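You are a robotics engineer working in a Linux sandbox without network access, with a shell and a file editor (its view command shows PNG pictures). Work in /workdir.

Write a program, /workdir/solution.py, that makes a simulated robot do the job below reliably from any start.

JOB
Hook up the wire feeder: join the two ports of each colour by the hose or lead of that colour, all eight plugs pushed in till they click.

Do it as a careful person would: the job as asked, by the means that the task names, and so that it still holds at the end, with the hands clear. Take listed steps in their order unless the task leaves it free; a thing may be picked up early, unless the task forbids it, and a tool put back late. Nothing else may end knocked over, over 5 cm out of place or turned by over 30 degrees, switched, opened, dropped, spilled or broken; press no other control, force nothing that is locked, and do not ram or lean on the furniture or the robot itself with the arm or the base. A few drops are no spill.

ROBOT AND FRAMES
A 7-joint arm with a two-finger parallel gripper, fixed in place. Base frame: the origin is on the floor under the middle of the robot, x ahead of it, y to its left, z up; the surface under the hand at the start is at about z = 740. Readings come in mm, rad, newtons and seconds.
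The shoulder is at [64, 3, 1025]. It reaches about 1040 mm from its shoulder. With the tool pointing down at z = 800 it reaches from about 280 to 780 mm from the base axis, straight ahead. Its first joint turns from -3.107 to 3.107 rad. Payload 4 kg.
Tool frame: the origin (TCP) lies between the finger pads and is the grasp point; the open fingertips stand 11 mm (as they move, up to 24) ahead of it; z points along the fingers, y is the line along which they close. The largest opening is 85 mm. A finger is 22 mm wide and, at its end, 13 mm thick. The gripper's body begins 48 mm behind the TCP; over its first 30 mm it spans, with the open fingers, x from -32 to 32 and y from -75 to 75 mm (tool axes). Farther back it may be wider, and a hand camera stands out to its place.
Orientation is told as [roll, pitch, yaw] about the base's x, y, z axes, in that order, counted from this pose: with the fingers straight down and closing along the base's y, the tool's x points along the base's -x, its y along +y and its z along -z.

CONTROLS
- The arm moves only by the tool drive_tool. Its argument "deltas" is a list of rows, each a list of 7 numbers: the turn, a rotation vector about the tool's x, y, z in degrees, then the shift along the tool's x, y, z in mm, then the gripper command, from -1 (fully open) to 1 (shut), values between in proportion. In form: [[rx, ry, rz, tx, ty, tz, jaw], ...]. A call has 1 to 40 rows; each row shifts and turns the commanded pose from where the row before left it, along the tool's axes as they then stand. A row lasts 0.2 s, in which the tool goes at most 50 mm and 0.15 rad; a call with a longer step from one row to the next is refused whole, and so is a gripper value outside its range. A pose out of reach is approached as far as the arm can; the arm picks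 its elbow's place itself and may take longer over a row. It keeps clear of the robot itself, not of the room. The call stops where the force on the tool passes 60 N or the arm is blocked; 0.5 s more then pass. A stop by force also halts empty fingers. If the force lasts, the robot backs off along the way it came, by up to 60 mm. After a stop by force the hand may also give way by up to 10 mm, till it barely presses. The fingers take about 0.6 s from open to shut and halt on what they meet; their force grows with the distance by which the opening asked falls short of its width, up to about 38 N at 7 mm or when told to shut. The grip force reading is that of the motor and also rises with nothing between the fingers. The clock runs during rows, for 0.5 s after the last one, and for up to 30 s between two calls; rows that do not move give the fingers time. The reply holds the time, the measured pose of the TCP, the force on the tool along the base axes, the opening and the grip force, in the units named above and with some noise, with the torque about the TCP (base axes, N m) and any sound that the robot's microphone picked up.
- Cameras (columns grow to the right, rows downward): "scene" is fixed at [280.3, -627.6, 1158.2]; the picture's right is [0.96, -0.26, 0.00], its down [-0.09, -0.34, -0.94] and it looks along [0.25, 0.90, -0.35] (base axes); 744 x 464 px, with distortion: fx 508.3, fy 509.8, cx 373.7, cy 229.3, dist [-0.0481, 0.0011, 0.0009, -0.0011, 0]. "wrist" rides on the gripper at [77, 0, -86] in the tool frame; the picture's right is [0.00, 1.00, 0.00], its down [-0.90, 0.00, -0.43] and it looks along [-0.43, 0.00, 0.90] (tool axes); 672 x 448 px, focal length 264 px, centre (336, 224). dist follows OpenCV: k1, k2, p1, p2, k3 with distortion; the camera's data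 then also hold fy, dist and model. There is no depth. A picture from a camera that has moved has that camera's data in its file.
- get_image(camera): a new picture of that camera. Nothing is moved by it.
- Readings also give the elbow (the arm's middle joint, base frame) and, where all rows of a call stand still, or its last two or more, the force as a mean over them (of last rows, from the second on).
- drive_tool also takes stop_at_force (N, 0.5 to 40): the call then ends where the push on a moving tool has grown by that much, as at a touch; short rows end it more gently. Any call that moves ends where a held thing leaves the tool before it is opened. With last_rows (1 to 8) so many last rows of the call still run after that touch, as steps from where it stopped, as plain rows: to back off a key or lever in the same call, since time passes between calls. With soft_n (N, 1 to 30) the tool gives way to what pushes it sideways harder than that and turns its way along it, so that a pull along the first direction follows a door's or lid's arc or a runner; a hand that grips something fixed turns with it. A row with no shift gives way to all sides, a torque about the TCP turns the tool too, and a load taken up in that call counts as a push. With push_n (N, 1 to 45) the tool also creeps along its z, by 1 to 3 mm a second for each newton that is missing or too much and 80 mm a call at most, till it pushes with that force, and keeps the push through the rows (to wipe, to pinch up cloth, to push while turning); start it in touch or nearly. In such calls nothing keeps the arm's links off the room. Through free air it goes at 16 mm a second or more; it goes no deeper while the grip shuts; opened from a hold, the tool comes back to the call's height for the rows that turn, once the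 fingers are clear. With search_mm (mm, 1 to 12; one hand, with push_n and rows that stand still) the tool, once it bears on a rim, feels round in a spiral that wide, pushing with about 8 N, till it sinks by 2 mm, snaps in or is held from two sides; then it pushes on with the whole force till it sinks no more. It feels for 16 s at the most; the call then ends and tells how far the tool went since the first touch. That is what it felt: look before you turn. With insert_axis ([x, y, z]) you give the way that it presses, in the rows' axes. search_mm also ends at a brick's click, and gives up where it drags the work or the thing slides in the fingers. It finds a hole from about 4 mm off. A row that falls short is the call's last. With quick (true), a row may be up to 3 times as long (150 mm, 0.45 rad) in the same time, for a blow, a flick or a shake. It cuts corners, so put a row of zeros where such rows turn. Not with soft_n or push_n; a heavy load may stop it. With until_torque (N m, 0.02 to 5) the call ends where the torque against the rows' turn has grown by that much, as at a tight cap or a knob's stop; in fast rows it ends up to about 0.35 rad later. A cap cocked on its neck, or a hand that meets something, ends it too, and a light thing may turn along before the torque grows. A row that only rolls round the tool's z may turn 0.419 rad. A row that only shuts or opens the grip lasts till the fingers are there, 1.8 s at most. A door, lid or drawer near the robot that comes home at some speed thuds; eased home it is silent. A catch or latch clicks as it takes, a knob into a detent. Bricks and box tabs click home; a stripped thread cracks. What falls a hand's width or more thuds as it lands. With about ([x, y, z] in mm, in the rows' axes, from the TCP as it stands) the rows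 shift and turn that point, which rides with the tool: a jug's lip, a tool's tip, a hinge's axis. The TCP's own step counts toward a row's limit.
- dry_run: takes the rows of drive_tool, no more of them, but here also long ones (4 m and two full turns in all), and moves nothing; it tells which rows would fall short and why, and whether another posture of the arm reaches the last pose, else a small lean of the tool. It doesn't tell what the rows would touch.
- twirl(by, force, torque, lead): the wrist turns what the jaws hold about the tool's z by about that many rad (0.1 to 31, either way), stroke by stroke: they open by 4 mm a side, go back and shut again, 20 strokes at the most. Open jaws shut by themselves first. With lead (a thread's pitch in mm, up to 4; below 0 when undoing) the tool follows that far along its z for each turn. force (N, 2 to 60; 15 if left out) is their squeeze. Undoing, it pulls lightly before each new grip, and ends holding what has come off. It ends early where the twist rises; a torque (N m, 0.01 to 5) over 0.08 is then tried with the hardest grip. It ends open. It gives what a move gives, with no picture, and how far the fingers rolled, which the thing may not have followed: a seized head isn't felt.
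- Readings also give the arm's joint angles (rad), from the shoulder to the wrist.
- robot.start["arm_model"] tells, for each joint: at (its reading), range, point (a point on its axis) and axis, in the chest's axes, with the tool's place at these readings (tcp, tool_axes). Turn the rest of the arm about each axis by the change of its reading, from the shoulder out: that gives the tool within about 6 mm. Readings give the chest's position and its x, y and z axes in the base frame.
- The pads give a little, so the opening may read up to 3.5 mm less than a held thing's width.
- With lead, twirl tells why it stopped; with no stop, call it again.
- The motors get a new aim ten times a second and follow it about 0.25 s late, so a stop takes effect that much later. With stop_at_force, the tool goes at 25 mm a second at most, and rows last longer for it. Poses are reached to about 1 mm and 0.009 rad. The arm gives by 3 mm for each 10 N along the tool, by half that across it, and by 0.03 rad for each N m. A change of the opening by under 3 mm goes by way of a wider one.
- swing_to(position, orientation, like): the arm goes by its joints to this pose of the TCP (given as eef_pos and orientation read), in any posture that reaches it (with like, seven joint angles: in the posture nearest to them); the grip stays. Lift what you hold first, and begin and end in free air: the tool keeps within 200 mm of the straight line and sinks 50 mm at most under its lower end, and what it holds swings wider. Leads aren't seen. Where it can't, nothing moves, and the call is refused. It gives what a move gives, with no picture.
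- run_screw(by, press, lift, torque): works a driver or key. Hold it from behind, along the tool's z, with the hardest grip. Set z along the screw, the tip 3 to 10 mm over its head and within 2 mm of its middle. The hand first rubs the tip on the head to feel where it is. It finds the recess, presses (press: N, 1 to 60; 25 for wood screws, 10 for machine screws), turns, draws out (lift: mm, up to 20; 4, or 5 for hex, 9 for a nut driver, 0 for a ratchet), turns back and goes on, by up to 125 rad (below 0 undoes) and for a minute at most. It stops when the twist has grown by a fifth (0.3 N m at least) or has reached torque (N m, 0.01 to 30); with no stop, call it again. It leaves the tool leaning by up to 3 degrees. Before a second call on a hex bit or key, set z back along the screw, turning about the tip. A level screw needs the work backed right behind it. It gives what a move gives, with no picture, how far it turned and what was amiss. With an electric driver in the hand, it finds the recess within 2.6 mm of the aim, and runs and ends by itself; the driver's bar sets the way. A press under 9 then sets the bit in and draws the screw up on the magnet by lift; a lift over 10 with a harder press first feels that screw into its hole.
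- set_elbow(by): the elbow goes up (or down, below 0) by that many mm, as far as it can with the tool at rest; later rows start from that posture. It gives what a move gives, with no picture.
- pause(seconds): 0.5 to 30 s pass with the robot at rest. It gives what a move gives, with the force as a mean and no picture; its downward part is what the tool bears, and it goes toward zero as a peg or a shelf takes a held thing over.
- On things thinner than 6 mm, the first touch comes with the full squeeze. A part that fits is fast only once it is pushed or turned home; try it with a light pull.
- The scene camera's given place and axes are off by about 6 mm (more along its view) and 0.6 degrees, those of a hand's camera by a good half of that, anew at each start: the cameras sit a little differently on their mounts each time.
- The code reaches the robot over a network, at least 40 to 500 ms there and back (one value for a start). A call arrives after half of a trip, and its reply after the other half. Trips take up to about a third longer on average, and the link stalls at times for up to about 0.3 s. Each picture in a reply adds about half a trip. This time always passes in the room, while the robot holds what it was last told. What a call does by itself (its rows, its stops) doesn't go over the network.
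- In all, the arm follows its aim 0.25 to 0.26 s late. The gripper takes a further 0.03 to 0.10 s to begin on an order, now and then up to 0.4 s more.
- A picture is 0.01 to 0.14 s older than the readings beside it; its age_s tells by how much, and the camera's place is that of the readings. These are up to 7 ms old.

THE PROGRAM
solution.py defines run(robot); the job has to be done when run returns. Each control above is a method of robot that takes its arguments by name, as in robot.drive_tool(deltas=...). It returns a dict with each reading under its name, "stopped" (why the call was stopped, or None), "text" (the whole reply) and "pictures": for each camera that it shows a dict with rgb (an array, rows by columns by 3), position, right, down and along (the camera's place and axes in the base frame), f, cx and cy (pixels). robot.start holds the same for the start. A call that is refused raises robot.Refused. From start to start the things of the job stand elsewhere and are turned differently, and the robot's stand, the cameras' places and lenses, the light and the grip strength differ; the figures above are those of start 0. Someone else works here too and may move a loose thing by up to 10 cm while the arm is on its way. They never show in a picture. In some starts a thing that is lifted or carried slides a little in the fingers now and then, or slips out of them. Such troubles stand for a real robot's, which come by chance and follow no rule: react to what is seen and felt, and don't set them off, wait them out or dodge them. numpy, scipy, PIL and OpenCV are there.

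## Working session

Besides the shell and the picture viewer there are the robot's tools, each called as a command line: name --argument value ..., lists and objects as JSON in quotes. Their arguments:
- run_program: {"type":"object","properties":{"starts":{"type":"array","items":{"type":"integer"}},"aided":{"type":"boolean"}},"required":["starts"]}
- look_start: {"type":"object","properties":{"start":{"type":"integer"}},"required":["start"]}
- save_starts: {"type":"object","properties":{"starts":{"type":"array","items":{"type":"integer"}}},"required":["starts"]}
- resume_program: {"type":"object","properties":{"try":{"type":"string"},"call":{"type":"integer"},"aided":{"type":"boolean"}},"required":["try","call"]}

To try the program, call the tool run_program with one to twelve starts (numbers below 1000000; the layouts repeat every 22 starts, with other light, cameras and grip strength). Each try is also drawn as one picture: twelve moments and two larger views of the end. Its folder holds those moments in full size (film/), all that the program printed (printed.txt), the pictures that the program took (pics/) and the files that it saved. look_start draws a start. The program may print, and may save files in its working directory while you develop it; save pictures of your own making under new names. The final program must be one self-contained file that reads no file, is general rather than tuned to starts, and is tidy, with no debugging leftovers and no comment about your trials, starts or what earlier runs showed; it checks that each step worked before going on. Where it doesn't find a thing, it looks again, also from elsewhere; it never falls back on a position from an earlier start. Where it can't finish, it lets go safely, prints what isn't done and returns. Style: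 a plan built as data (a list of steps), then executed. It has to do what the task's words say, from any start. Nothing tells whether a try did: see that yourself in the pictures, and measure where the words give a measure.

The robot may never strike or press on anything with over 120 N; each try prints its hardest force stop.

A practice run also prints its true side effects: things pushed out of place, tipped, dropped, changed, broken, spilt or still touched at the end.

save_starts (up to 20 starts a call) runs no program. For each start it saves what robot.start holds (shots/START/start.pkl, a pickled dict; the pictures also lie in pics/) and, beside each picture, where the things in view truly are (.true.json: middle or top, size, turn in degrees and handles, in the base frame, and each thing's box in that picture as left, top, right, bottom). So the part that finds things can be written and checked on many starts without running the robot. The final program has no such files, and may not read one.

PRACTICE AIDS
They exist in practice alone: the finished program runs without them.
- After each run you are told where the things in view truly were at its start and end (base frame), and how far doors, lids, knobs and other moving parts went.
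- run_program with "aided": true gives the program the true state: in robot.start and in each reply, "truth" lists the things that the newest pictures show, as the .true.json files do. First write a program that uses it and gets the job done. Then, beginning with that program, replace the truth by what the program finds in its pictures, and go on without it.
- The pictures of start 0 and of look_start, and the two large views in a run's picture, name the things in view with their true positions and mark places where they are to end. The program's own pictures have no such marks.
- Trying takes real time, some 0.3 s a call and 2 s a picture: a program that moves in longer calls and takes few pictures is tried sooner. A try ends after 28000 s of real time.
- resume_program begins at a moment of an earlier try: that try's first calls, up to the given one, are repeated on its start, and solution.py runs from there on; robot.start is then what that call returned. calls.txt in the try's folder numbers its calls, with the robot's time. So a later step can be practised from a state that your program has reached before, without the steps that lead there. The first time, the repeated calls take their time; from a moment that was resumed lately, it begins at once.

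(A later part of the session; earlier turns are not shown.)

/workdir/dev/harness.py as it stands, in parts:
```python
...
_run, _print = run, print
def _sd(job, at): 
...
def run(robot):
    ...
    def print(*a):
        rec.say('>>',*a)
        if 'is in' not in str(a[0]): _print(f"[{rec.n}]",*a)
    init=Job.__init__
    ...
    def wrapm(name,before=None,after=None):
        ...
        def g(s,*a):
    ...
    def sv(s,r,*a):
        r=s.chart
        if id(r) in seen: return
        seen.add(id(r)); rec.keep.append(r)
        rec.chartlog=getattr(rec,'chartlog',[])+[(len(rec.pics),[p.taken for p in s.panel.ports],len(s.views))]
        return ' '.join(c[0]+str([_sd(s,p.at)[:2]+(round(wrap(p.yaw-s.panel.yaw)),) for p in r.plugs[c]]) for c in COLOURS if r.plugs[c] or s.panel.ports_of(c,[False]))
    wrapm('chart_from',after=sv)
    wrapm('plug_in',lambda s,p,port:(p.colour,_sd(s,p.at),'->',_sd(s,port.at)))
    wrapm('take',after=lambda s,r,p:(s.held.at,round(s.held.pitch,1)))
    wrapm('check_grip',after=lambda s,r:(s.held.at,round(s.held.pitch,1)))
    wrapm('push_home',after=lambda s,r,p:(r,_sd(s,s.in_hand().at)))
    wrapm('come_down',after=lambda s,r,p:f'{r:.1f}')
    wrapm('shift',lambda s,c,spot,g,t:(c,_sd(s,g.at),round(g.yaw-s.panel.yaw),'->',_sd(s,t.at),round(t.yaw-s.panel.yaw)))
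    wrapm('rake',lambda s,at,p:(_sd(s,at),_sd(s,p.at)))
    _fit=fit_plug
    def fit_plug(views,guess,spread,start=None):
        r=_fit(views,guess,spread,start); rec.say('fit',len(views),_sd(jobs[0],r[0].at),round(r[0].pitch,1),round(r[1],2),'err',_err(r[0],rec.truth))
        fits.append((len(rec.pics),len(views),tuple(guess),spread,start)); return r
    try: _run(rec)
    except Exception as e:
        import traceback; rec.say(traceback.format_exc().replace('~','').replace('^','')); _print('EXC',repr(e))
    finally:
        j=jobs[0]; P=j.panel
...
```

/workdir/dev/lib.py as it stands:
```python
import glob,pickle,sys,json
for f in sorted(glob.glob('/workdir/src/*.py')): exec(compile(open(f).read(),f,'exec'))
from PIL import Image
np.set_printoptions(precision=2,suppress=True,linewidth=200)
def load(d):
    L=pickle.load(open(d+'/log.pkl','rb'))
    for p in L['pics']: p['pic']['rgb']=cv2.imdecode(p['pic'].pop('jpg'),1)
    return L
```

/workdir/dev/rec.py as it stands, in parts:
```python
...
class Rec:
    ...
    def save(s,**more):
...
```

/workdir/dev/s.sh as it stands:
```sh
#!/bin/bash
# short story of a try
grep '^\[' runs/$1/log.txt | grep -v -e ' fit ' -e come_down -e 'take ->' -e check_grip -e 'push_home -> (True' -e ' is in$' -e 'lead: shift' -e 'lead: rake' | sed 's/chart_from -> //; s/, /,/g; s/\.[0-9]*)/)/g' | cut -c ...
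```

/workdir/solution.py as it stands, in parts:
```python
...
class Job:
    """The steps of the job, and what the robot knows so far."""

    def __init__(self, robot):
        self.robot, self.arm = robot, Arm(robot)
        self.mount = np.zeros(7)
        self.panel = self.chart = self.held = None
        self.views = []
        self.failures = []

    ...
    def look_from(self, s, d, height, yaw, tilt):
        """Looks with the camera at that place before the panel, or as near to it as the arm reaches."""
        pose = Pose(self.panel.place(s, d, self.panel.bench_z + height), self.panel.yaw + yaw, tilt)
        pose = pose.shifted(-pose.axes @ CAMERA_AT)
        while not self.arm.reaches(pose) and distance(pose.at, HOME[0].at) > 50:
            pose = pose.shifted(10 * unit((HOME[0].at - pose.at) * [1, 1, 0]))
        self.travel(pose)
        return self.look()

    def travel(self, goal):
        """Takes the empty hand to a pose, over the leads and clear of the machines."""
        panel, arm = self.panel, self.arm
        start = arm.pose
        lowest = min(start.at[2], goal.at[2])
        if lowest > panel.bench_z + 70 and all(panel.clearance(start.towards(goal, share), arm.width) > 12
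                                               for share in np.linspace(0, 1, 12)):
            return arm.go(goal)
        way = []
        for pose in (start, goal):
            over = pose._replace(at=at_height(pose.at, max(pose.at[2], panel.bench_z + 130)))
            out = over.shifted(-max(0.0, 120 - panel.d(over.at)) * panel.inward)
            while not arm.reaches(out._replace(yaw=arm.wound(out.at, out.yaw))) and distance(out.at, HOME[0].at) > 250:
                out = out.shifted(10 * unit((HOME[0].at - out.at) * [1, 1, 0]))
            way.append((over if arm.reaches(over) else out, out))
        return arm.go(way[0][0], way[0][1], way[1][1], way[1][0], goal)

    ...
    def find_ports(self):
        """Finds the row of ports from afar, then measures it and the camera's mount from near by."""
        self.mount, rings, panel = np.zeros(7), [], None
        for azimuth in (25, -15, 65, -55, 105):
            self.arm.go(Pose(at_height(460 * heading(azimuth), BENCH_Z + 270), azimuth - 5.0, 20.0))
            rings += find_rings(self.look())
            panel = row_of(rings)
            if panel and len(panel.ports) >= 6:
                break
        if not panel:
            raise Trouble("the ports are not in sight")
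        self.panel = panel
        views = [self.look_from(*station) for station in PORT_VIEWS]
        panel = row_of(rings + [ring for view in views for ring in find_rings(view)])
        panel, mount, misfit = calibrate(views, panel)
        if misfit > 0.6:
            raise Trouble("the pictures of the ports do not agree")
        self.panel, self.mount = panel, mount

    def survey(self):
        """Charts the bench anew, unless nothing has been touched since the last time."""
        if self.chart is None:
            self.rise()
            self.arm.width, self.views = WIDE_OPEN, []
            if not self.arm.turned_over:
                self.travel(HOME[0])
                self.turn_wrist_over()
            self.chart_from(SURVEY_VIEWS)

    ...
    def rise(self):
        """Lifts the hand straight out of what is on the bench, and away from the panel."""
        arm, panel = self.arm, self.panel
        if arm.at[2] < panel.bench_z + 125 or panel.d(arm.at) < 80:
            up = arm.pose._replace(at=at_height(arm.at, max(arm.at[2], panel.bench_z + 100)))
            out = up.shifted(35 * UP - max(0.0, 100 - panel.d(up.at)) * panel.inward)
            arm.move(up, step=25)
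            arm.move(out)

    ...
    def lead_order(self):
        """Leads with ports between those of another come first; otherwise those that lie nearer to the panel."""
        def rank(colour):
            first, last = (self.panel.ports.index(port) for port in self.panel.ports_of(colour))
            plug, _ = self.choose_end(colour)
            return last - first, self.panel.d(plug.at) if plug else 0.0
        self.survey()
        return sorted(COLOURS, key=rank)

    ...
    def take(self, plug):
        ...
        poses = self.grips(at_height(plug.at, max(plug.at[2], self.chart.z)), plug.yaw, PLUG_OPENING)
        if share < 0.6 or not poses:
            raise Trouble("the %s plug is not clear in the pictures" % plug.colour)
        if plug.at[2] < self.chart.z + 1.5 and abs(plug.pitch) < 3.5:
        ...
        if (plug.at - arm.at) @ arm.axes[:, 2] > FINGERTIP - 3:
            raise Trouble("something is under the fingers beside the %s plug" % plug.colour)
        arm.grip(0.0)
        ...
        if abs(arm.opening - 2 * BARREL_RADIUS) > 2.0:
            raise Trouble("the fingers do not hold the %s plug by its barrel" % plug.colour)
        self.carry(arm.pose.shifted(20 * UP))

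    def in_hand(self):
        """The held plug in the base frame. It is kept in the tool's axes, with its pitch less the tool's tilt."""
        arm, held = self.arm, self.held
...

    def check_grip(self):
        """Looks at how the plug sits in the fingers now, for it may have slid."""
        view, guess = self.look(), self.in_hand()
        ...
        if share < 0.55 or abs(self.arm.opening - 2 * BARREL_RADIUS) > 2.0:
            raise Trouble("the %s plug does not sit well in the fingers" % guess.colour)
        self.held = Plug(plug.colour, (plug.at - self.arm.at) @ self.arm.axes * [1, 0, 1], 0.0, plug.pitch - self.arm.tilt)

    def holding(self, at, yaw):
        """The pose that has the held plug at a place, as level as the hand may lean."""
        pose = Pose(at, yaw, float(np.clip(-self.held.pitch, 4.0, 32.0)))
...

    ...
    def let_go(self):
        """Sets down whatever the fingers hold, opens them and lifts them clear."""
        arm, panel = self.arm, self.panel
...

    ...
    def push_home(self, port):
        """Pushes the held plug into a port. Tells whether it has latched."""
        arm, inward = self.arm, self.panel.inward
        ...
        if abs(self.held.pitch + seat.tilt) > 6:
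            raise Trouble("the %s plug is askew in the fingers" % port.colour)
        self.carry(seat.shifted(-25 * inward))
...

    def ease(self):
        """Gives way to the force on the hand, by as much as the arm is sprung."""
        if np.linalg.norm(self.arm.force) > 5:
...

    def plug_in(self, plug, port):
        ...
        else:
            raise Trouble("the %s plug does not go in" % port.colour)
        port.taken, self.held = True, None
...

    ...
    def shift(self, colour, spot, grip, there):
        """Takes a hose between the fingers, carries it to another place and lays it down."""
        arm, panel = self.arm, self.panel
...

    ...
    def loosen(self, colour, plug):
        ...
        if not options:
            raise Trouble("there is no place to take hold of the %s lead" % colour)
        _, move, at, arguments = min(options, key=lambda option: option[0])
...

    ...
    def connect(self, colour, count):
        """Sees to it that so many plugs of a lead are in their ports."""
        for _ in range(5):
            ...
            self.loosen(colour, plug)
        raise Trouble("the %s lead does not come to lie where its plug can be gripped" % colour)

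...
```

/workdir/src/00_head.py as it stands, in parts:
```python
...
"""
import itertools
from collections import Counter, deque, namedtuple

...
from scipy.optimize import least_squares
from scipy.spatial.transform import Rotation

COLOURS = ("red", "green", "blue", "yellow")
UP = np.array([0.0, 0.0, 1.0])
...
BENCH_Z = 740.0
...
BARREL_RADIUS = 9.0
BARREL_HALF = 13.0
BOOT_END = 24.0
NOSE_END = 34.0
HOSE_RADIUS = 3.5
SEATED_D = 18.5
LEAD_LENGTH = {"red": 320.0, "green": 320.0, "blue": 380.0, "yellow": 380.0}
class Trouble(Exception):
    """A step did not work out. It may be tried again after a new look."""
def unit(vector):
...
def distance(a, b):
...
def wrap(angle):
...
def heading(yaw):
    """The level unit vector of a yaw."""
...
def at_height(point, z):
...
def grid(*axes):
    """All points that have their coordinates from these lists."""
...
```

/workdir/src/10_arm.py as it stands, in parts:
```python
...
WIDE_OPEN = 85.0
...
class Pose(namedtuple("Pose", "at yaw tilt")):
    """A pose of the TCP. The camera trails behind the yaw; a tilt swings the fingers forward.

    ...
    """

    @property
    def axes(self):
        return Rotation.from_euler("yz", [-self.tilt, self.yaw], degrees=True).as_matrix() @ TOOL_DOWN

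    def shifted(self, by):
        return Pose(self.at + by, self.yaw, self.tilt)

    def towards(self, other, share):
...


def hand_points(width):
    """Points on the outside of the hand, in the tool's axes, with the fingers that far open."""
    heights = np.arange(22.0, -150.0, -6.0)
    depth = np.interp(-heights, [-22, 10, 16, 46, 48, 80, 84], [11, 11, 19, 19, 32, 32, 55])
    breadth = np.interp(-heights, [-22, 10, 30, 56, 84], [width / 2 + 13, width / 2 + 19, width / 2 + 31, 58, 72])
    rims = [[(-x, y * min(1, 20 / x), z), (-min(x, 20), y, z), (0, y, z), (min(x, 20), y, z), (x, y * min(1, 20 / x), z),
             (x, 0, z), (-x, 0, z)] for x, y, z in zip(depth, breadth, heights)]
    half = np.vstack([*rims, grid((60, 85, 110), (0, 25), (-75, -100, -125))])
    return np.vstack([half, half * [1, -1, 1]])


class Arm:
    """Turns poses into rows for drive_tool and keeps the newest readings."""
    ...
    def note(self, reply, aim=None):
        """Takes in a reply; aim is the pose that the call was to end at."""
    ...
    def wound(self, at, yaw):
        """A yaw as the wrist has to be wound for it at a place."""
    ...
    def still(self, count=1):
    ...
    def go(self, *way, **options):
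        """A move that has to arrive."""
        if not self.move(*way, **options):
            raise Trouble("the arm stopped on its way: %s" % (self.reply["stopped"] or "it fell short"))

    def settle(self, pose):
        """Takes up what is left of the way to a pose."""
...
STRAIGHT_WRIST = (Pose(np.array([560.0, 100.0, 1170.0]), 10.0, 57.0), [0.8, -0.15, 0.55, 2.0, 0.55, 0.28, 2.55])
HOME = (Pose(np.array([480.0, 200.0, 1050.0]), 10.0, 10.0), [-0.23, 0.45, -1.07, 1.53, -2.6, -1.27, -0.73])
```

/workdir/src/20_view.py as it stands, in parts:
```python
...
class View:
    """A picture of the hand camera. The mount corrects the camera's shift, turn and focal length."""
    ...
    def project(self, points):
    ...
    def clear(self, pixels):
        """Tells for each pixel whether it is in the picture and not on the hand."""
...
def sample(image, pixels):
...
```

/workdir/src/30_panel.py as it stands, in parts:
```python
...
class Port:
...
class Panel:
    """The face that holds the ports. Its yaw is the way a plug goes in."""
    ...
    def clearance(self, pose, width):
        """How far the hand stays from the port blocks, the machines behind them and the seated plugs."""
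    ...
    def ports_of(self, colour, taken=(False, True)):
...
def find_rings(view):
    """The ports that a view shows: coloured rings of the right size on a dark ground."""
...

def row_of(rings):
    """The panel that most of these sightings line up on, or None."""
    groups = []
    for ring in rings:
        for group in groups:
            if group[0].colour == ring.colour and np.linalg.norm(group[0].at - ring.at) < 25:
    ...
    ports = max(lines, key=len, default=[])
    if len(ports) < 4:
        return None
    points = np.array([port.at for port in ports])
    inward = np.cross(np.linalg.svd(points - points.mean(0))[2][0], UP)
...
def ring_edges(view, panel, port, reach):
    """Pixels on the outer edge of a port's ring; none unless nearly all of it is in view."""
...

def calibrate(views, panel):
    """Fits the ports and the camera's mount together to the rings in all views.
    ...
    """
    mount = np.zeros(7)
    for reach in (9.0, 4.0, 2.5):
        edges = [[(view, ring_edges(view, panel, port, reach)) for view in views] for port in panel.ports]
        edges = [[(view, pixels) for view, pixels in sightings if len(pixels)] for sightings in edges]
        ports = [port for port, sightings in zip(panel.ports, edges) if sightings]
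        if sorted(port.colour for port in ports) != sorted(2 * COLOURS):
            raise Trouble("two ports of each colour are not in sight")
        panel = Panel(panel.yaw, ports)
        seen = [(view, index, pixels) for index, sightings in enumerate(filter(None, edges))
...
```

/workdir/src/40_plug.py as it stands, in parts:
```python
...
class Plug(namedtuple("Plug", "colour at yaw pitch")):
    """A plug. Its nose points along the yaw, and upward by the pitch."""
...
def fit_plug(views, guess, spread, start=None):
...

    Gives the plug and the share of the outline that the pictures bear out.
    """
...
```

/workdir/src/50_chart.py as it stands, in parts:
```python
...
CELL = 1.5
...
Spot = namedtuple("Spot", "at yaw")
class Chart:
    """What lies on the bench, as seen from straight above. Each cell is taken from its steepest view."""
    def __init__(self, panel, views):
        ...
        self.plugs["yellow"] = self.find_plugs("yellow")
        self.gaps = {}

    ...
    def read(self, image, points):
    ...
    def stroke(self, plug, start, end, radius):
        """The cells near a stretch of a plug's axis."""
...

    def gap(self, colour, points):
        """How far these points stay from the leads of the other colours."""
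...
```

View /workdir/runs/020_start7/film.png

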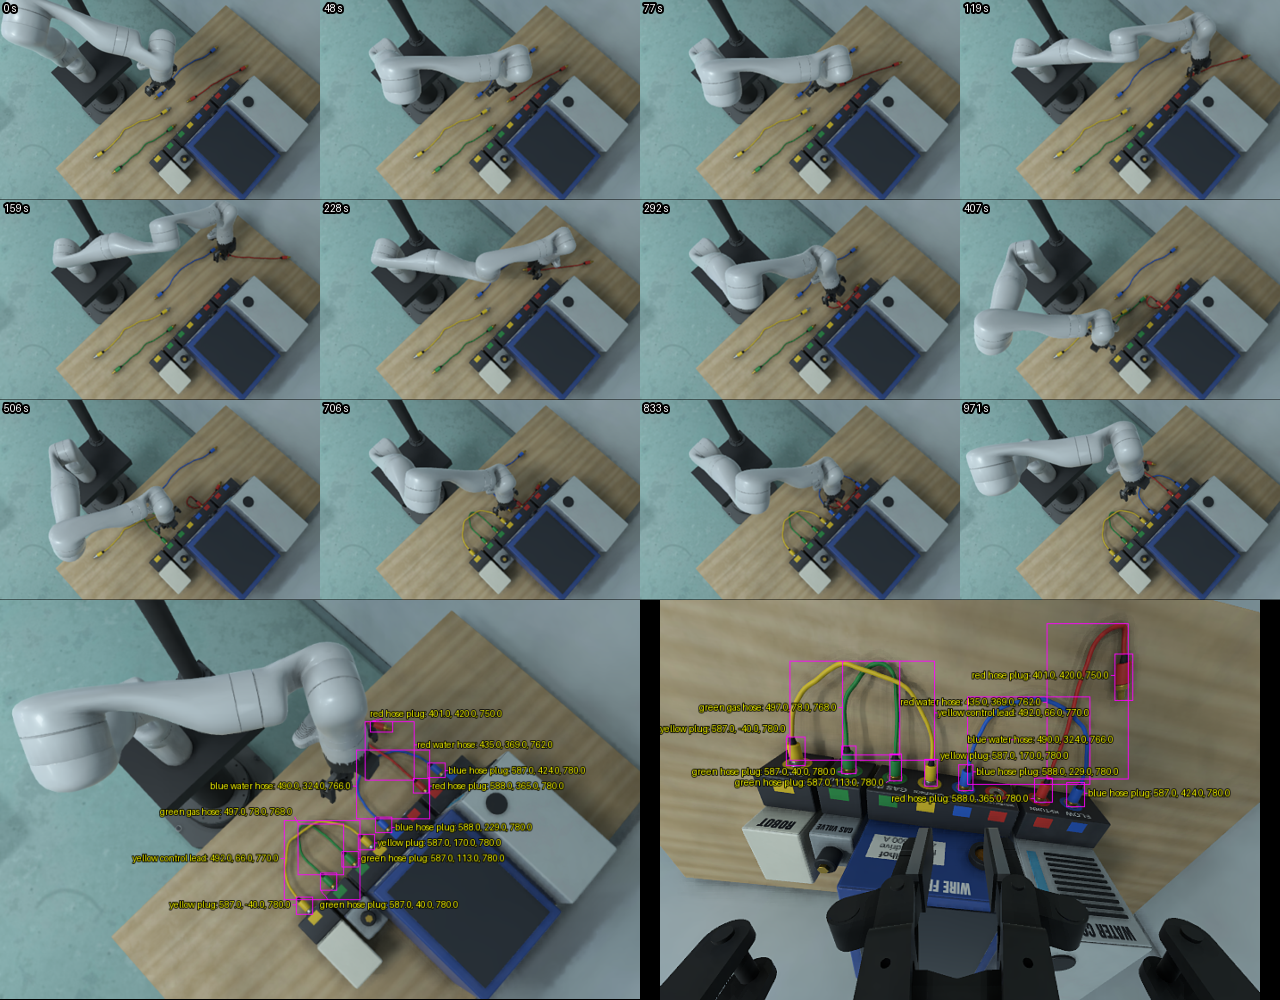

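```bash
cd /workdir && python3 dev/charts.py runs/020_start7 5 6 7 9 18 19 21 22 | cut -c1-300; cp v/m.png v/m2.png; dev/s.sh 020_start0 14 | cut -c1-150; python3 dev/charts.py runs/020_start0 0 1 2 3 4 5 | cut -c1-100
```

```text
[(0, 28), (1, 47), (2, 67), (3, 84), (4, 102), (5, 123), (6, 155), (7, 177), (8, 191), (9, 207), (10, 229), (11, 260), (12, 283), (13, 311), (14, 340), (15, 364), (16, 393), (17, 423), (18, 447), (19, 477), (20, 497), (21, 514), (22, 529), (23, 546)]
[28 52s] r[(-47,64,-108),(255,12,96)] g[(-4,167,102),(-307,97,-78)] b[(485,65,78),(114,119,-90)] y[(10,237,102),(-350,152,-78)]
[28 52s] rake ((-47,64,748),(-47,42,766))
[47 81s] r[(-32,116,-126),(253,12,90)] g[(-4,167,102),(-307,99,-78)] b[(483,65,78),(113,118,-90)] y[(12,237,102),(-350,149,-72)]
[47 81s] rake ((9,85,743),(9,69,766))
[65 108s] r[(-51,139,-102),(235,20,60)] g[(-307,97,-78),(-3,168,102)] b[(482,64,78),(113,121,-96)] y[(10,237,102),(-350,149,-72)]
[65 108s] shift ('red',(-5,129,764),-103,'->',(-15,101,764),-103)
[88 144s] r[(235,24,66),(-64,109,-102)] g[(-306,99,-78),(-3,168,102)] b[(483,65,78),(113,120,-96)] y[(10,237,102),(-350,149,-72)]
[88 144s] plug_in ('red',(-64,109,748),'->',(88,0,779))
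[117 197s] r[(319,120,78)] g[(-4,168,102),(-308,99,-78)] b[(482,75,78),(111,118,-90)] y[(10,237,102),(-351,152,-78)]
[125 209s] r[(319,120,78)] g[(-4,168,102),(-308,99,-78)] b[(482,75,78),(111,118,-90)] y[(10,237,102),(-351,152,-78)]
[125 209s] shift ('red',(240,138,764),75,'->',(217,199,764),101)
[145 244s] r[(299,186,96)] g[(-308,99,-78),(-5,167,102)] b[(451,139,72),(92,164,-84)] y[(10,237,102),(-350,149,-72)]
[153 255s] r[(299,186,96)] g[(-308,99,-78),(-5,167,102)] b[(451,139,72),(92,164,-84)] y[(10,237,102),(-350,149,-72)]
[153 255s] >> connect: there is no place to take hold of the red lead
[(0, 28), (1, 47), (2, 65), (3, 88), (4, 117), (5, 125), (6, 145), (7, 153), (8, 161), (9, 169), (10
```

View /workdir/v/m2.png

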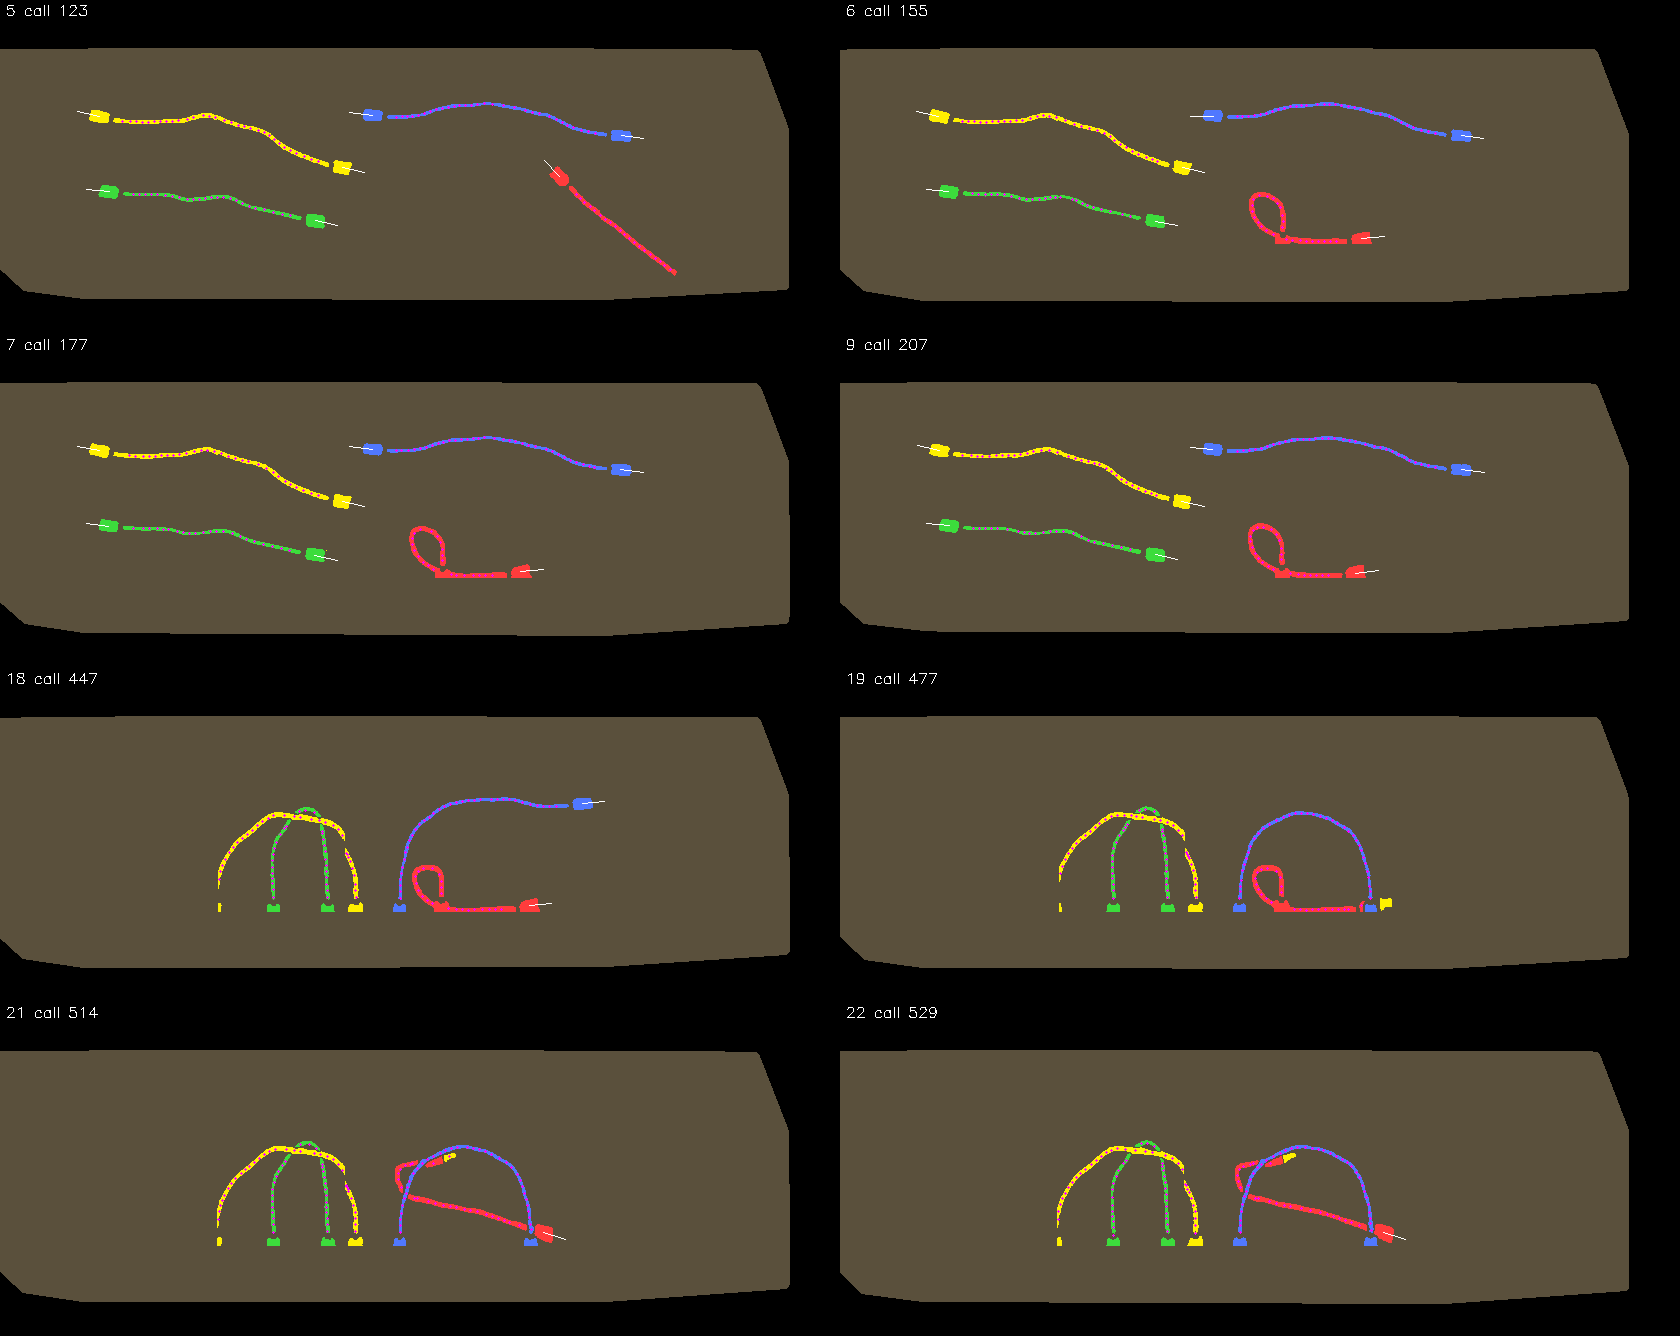

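View /workdir/v/m.png

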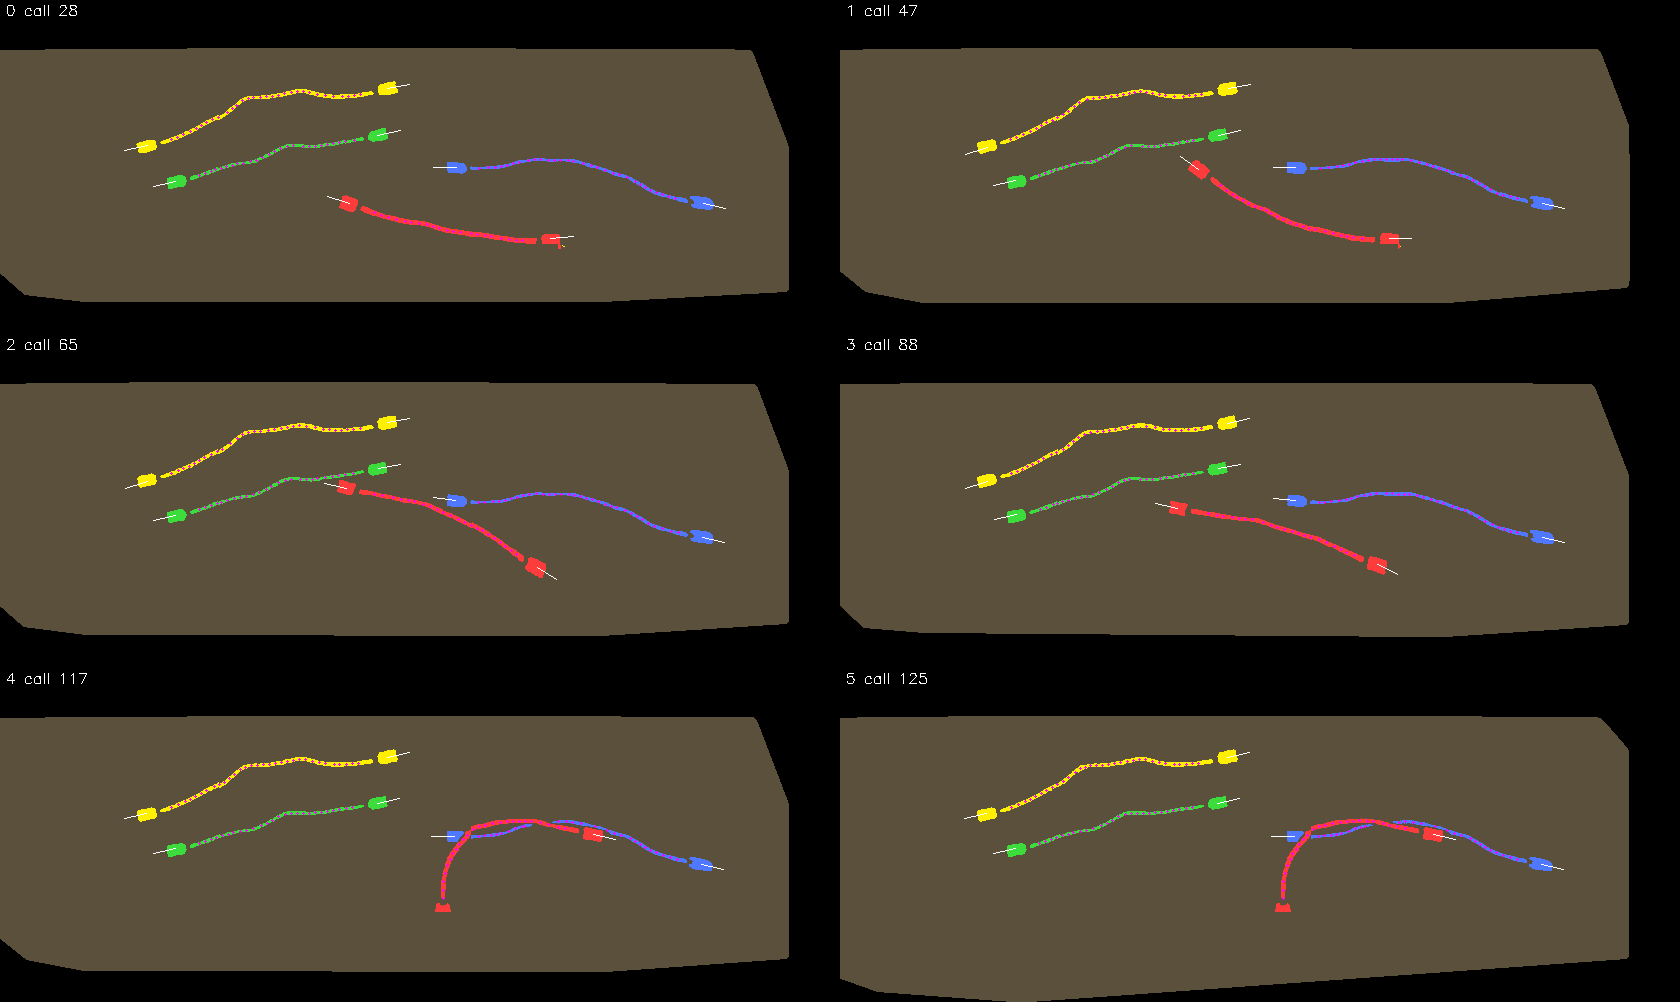

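```bash
cd /workdir && cat > dev/t4.py <<'E'
exec(open('dev/lib.py').read())
L=load(sys.argv[1]); V=[View(p['pic'],np.zeros(7),p['reading']['opening']) for p in L['pics'][:9]]
for v in V: print([(r.colour[0],*r.at[:2].round().astype(int).tolist()) for r in find_rings(v)])
P=row_of([r for v in V for r in find_rings(v)]); print([(p.colour,p.at) for p in P.ports])
print([[len(ring_edges(v,P,p,9.)) for v in V[1:]] for p in P.ports])
ims=[v.rgb for v in V[:6]]
Image.fromarray(np.vstack([np.hstack(ims[i:i+3]) for i in (0,3)])).resize((1512,672)).save('v/m.png')
E
python3 dev/t4.py runs/020_start2
```

```text
[('r', 657, 364), ('r', 658, 287), ('g', 660, 112), ('g', 661, 39), ('b', 658, 425), ('b', 659, 229), ('y', 660, 171)]
[('r', 656, 285), ('g', 658, 112), ('g', 659, 38), ('b', 657, 228), ('y', 660, -43), ('y', 657, 170)]
[('g', 658, 34), ('g', 657, 109), ('y', 658, -47), ('y', 656, 168)]
[('r', 657, 367), ('g', 659, 116), ('g', 660, 42), ('y', 658, 174)]
[('r', 656, 286), ('g', 657, 111), ('b', 654, 418), ('b', 657, 228), ('y', 657, 170)]
[('r', 658, 367), ('r', 659, 289), ('b', 657, 424), ('b', 660, 231), ('y', 660, 171)]
[('r', 657, 282), ('r', 657, 361), ('b', 659, 222), ('b', 657, 421)]
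[('r', 660, 283), ('r', 659, 363), ('b', 659, 424)]
[('r', 657, 364), ('r', 658, 287), ('g', 660, 112), ('g', 661, 39), ('b', 658, 425), ('b', 659, 229), ('y', 659, 171)]
[('yellow', array([658.88, -45.09, 780.  ])), ('green', array([659.71,  38.58, 780.  ])), ('green', array([658.67, 112.04, 780.  ])), ('yellow', array([657.72, 170.61, 780.  ])), ('blue', array([658.97, 228.42, 780.  ])), ('red', array([657.98, 285.6 , 780.  ])), ('red', array([657.39, 364.4 , 780.  ])), ('blue', array([657.42, 424.08, 780.  ]))]
[[0, 0, 0, 0, 0, 0, 0, 40], [40, 40, 33, 40, 0, 0, 0, 40], [40, 35, 40, 0, 0, 0, 0, 40], [0, 35, 34, 0, 40, 0, 0, 40], [40, 40, 0, 40, 0, 0, 38, 40], [40, 0, 0, 0, 40, 40, 0, 40], [0, 0, 0, 40, 40, 40, 0, 40], [0, 0, 0, 0, 0, 38, 40, 0]]
```

View /workdir/v/m.png

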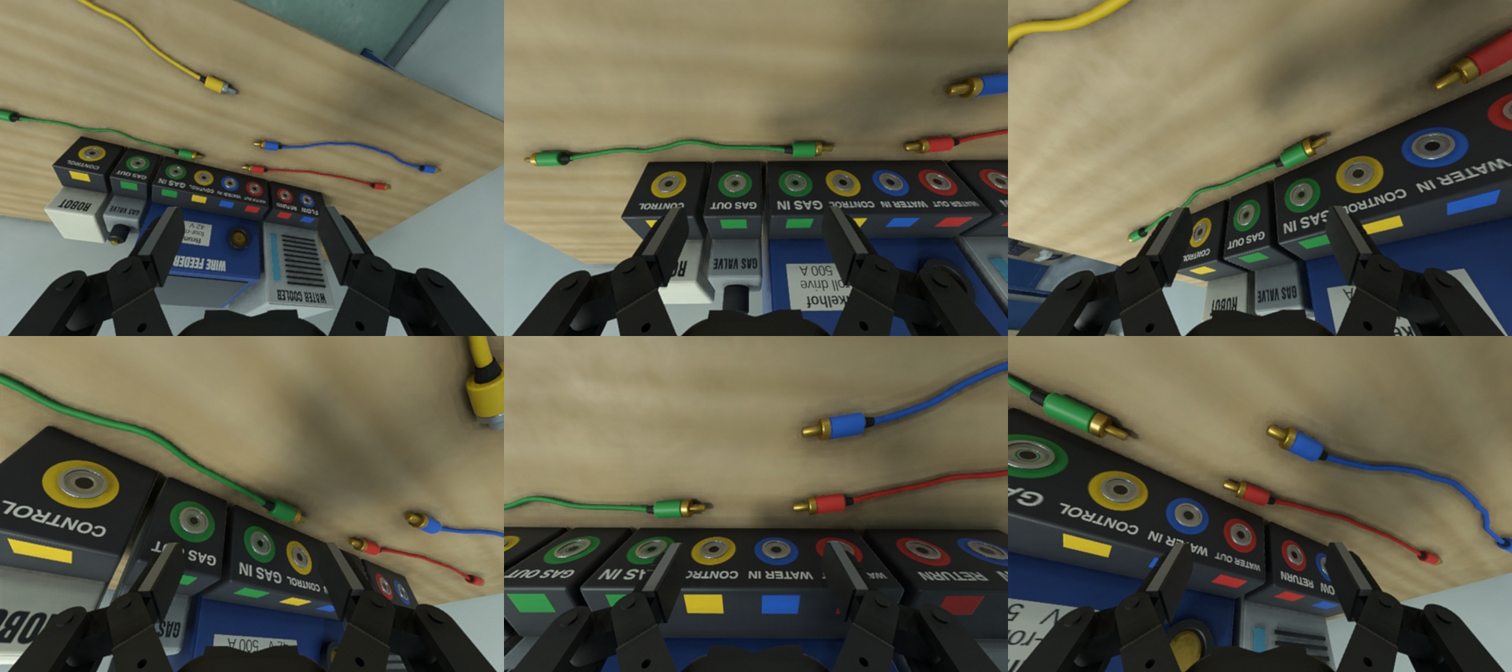

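```bash
cd /workdir && cp -r src dev/src_020 && python3 - <<'E'
def sub(f,a,b):
    s=open(f).read(); assert s.count(a)==1,(f,a,s.count(a)); open(f,'w').write(s.replace(a,b))
A='src/10_arm.py'
sub('src/00_head.py','from collections import Counter, deque, namedtuple','from collections import namedtuple')
sub('src/00_head.py','from scipy.spatial.transform','from scipy.spatial import KDTree\nfrom scipy.spatial.transform')
sub(A,'''def hand_points(width):
    """Points on the outside of the hand, in the tool's axes, with the fingers that far open."""
    heights = np.arange(22.0, -150.0, -6.0)
    depth = np.interp(-heights, [-22, 10, 16, 46, 48, 80, 84], [11, 11, 19, 19, 32, 32, 55])
    breadth = np.interp(-heights, [-22, 10, 30, 56, 84], [width / 2 + 13, width / 2 + 19, width / 2 + 31, 58, 72])
    rims = [[(-x, y * min(1, 20 / x), z), (-min(x, 20), y, z), (0, y, z), (min(x, 20), y, z), (x, y * min(1, 20 / x), z),
             (x, 0, z), (-x, 0, z)] for x, y, z in zip(depth, breadth, heights)]
    half = np.vstack([*rims, grid((60, 85, 110), (0, 25), (-75, -100, -125))])
    return np.vstack([half, half * [1, -1, 1]])
''','''def fingertip(width):
    """How far the fingertips stand ahead of the TCP. They swing forward as they close."""
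    return float(np.sqrt(57.5 ** 2 - (width / 2 - 5.5) ** 2)) - 33.0


@functools.cache
def hand_points(width):
    """Points on the outside of the hand, in the tool's axes, with the fingers that far open."""
    behind = np.arange(2.0, 175.0, 6.0)
    pad = width / 2
    depth = np.interp(behind, [0, 34, 40, 70, 72, 104, 108], [11, 11, 19, 19, 32, 32, 55])
    breadth = np.interp(behind, [0, 34, 54, 80, 108], [pad + 13, pad + 19, pad + 31, max(58, pad + 31), 72])
    rims = [[(min(x, 15), y, z), (0, y, z), (x, min(y, pad + 20), z), (x, 0, z)]
            for x, y, z in zip(depth, breadth, fingertip(width) - behind)]
    quarter = np.vstack(rims)
    half = np.vstack([quarter, quarter * [-1, 1, 1], grid((60, 85, 110), (0, 25), (-75, -100, -125))])
    return np.vstack([half, half * [1, -1, 1]])
''')
sub('src/00_head.py','import itertools\n','import functools\nimport itertools\n')
P='src/30_panel.py'
sub(P,'''def calibrate(views, panel):''','''def calibrate(views, panel, mount, reaches):''')
sub(P,'''    mount = np.zeros(7)
    for reach in (9.0, 4.0, 2.5):
''','''    for reach in reaches:
''')
sub(P,'''        if sorted(port.colour for port in ports) != sorted(2 * COLOURS):
            raise Trouble("two ports of each colour are not in sight")
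''','''        if len(ports) < 4:
            raise Trouble("too few ports are in sight")
''')
C='src/50_chart.py'
s=open(C).read()
s=s[:s.index('    def gap(self')]+'''    def whole_lead(self, colour):
        """The cells of a lead, with its pieces joined where something hides it."""
        labels, count = ndimage.label(self.layers[colour])
        pieces = [np.argwhere(labels == label)[:, ::-1] for label in range(1, count + 1)]
        lead, joined = self.layers[colour].astype(np.uint8), pieces[:1]
        del pieces[:1]
        while pieces:
            tree = KDTree(np.vstack(joined))
            links = [tree.query(piece) for piece in pieces]
            index = int(np.argmin([lengths.min() for lengths, _ in links]))
            (lengths, others), piece = links[index], pieces.pop(index)
            ends = (piece[lengths.argmin()], tree.data[others[lengths.argmin()]])
            cv2.line(lead, *(tuple(map(int, end)) for end in ends), 1, int(2 * HOSE_RADIUS / CELL))
            joined.append(piece)
        return lead > 0

    def gaps(self, colour, points):
        """How far these points stay from the leads of the other colours, and from their plugs alone."""
        if colour not in self.room:
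            others = [other for other in COLOURS if other != colour]
            plugs = np.zeros(self.inland.shape, bool)
            for plug in (plug for other in others for plug in self.plugs[other]):
                plugs |= self.stroke(plug, -BOOT_END, NOSE_END - 3, 4.0) | self.stroke(plug, 0, BARREL_HALF, 8.5)
            leads = np.any([plugs, *(self.whole_lead(other) for other in others)], 0)
            self.room[colour] = (self.thickness(~leads), self.thickness(~plugs))
        return [float(self.read(room, points).min()) for room in self.room[colour]]
'''
s=s.replace('self.gaps = {}','self.room = {}')
open(C,'w').write(s)
s=open('src/40_plug.py').read().rstrip('\n')+'''


def seated_plug(panel, port):
    return Plug(port.colour, port.at - SEATED_D * panel.inward, panel.yaw, 0.0)


def nearest_view(views, at):
    return min((view for view in views if view.clear(view.project(at))), key=lambda view: distance(view.at, at))


def shows_plug(views, panel, port):
    """Tells whether a barrel of a port's colour stands out of it."""
    plug = seated_plug(panel, port)
    view = nearest_view(views, plug.at)
    marks = plug.at + grid((-11, -8, -5), (-4, 0, 4), (BARREL_RADIUS - 1,)) @ plug.axes.T
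    return sample(view.masks[port.colour], view.project(marks)).mean() > 0.25


'''
open('src/40_plug.py','w').write(s)
E
cat > src/55_planner.py <<'E'
# -------------------------------------------------------------------- choosing the next move

PLUG_OPENING = 28.0
HOSE_OPENING = 22.0
HOVER = 55.0 * UP
TILTS = (12.0, 22.0, 5.0, 30.0)
RAKE_TILT = 20.0
# Near the panel the hand stands off to one side and opens wider: how far off, and how much wider.
STANCES = ((0.0, 0.0), (17.0, 30.0), (-17.0, 30.0))
# The costs of moves are reckoned in mm of detour.
PERCH_COST = 120.0
LOOSEN_COST = 450.0
RETRY_COST = 200.0

Grip = namedtuple("Grip", "pose width")
Move = namedtuple("Move", "cost action at arguments")


def footprint(grip):
    """The patch of the bench under and between the open fingers."""
    pose, half = grip.pose, grip.width / 2 + 12
    marks = grid((-11, 0, 11), np.linspace(-half, half, 13))
    return pose.at + 18 * pose.axes[:, 2] + marks @ np.array([heading(pose.yaw), heading(pose.yaw + 90)])


def on_bench(panel, at, yaw, tilt, width):
    """The pose that has a place between the fingers and their tips on the bench."""
    pose = Pose(at, yaw, tilt)
    floor = panel.bench_z + fingertip(width) * np.cos(np.radians(tilt)) + 11 * np.sin(np.radians(tilt))
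    return pose.shifted(pose.axes[:, 2] * (floor - at[2]) / pose.axes[2, 2])


class Planner:
    """Chooses grips and moves from a chart of the bench and from the moves that were tried before."""

    def __init__(self, arm, chart, tried):
        self.arm, self.chart, self.panel, self.tried = arm, chart, chart.panel, tried

    def move(self, cost, action, at, *arguments):
        again = sum(move.action == action and distance(move.at, at) < 30 for move in self.tried)
        return Move(cost + RETRY_COST * again, action, at, arguments)

    def next_move(self, colour):
        """The best move toward getting a plug of a lead in, or None."""
        moves = self.takes(colour)
        if all(move.cost > LOOSEN_COST for move in moves):
            moves += self.loosenings(colour)
        return min(moves, key=lambda move: move.cost, default=None)

    # Grips.

    def can_set_down(self, grip, room=2.0):
        return (self.arm.reaches(grip.pose) and self.arm.reaches(grip.pose.shifted(HOVER))
                and self.panel.clearance(grip.pose, grip.width) > room)

    def grips(self, at, yaw, opening):
        """The grips on something on the bench, with the hand along a yaw, for which it has reach and room."""
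        for (aside, wider), tilt in itertools.product(STANCES, TILTS):
            middle, width = at + aside * heading(yaw + 90), opening + wider
            grip = Grip(on_bench(self.panel, middle, self.arm.wound(at, yaw), tilt, width), width)
            if self.can_set_down(grip):
                yield grip

    def free_grip(self, colour, at, yaw, opening):
        """A grip whose fingers come down on the bare bench, or None."""
        return next((grip for grip in self.grips(at, yaw, opening)
                     if self.chart.gaps(colour, footprint(grip))[0] > 2.5), None)

    def plug_grip(self, plug):
        """A grip on a plug, or None; and whether its fingers will perch on another hose."""
        grip = self.free_grip(plug.colour, plug.at, plug.yaw, PLUG_OPENING)
        if grip:
            return grip, False
        return next((grip for grip in self.grips(plug.at, plug.yaw, PLUG_OPENING)
                     if grip.width == PLUG_OPENING and self.chart.gaps(plug.colour, footprint(grip))[1] > 2.5), None), True

    def bare_place(self, colour, grip):
        """The shortest shift of a grip that has its fingers over the bare bench, or None."""
        seated = self.panel.ports_of(colour, [True])
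        steps = np.arange(-80.0, 81.0, 8.0)
        for by in sorted(grid(steps, steps, [0.0]), key=np.linalg.norm):
            there = grip._replace(pose=grip.pose.shifted(by))
            if (all(distance(there.pose.at, port.at) < distance(grip.pose.at, port.at) + 5 for port in seated)
                    and self.chart.gaps(colour, footprint(there))[0] > 10
                    and self.chart.read(self.chart.inland, there.pose.at)[0] > 35 and self.can_set_down(there, 5.0)):
                return by
        return None

    # Taking a plug to its port.

    def resting_place(self, port, side, length, radius=145.0):
        """Where a lead runs, that far from its plug in a port, when it lies curved to one side."""
        turn = min(np.pi / 2, max(0.0, length - BOOT_END) / radius)
        straight = max(0.0, length - BOOT_END - radius * turn)
        s = self.panel.s(port.at) + side * (radius * (1 - np.cos(turn)) + straight)
        at = self.panel.place(s, SEATED_D + BOOT_END + radius * np.sin(turn), self.panel.bench_z + HOSE_RADIUS)
        return Spot(at, self.panel.yaw + 180 - side * np.degrees(turn))

    def open_side(self, colour):
        """For a lead that is in one port, the way along the panel to its other port."""
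        (taken,), (empty,) = (self.panel.ports_of(colour, [state]) for state in (True, False))
        return np.sign(self.panel.s(empty.at) - self.panel.s(taken.at))

    def port_for(self, plug):
        """The port for a plug, and its cost. It is better to pull a lead along than to push it."""
        panel, ports = self.panel, self.panel.ports_of(plug.colour, [False])
        if len(ports) == 1:
            return ports[0], 0.0
        ends = [other.at for other in self.chart.plugs[plug.colour] if other is not plug]
        tail = panel.s(ends[0] if ends else plug.at - LEAD_LENGTH[plug.colour] * heading(plug.yaw))
        side = 1 if tail > panel.s(plug.at) else -1
        port = ports[0] if side > 0 else ports[1]
        rest = panel.s(self.resting_place(port, side, LEAD_LENGTH[plug.colour]).at)
        return port, 0.5 * max(0.0, side * (rest - tail)) + 100 * (panel.ends[0] < rest < panel.ends[1])

    def winds_true(self, plug):
        """Tells whether the wrist can turn a plug to face the panel without putting a loop in its lead."""
        turn = self.arm.wound(plug.at, plug.yaw) - self.panel.yaw
        if self.panel.ports_of(plug.colour, [True]):
            return -60 < self.open_side(plug.colour) * turn < 190
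        return abs(turn) < 170

    def takes(self, colour):
        moves = []
        for plug in self.chart.plugs[colour]:
            (grip, perched), (port, cost) = self.plug_grip(plug), self.port_for(plug)
            if grip and self.winds_true(plug) and self.chart.read(self.chart.inland, plug.at)[0] > 15:
                moves.append(self.move(cost + PERCH_COST * perched, "plug_in", plug.at, plug, port))
        return moves

    def depth_of(self, colour):
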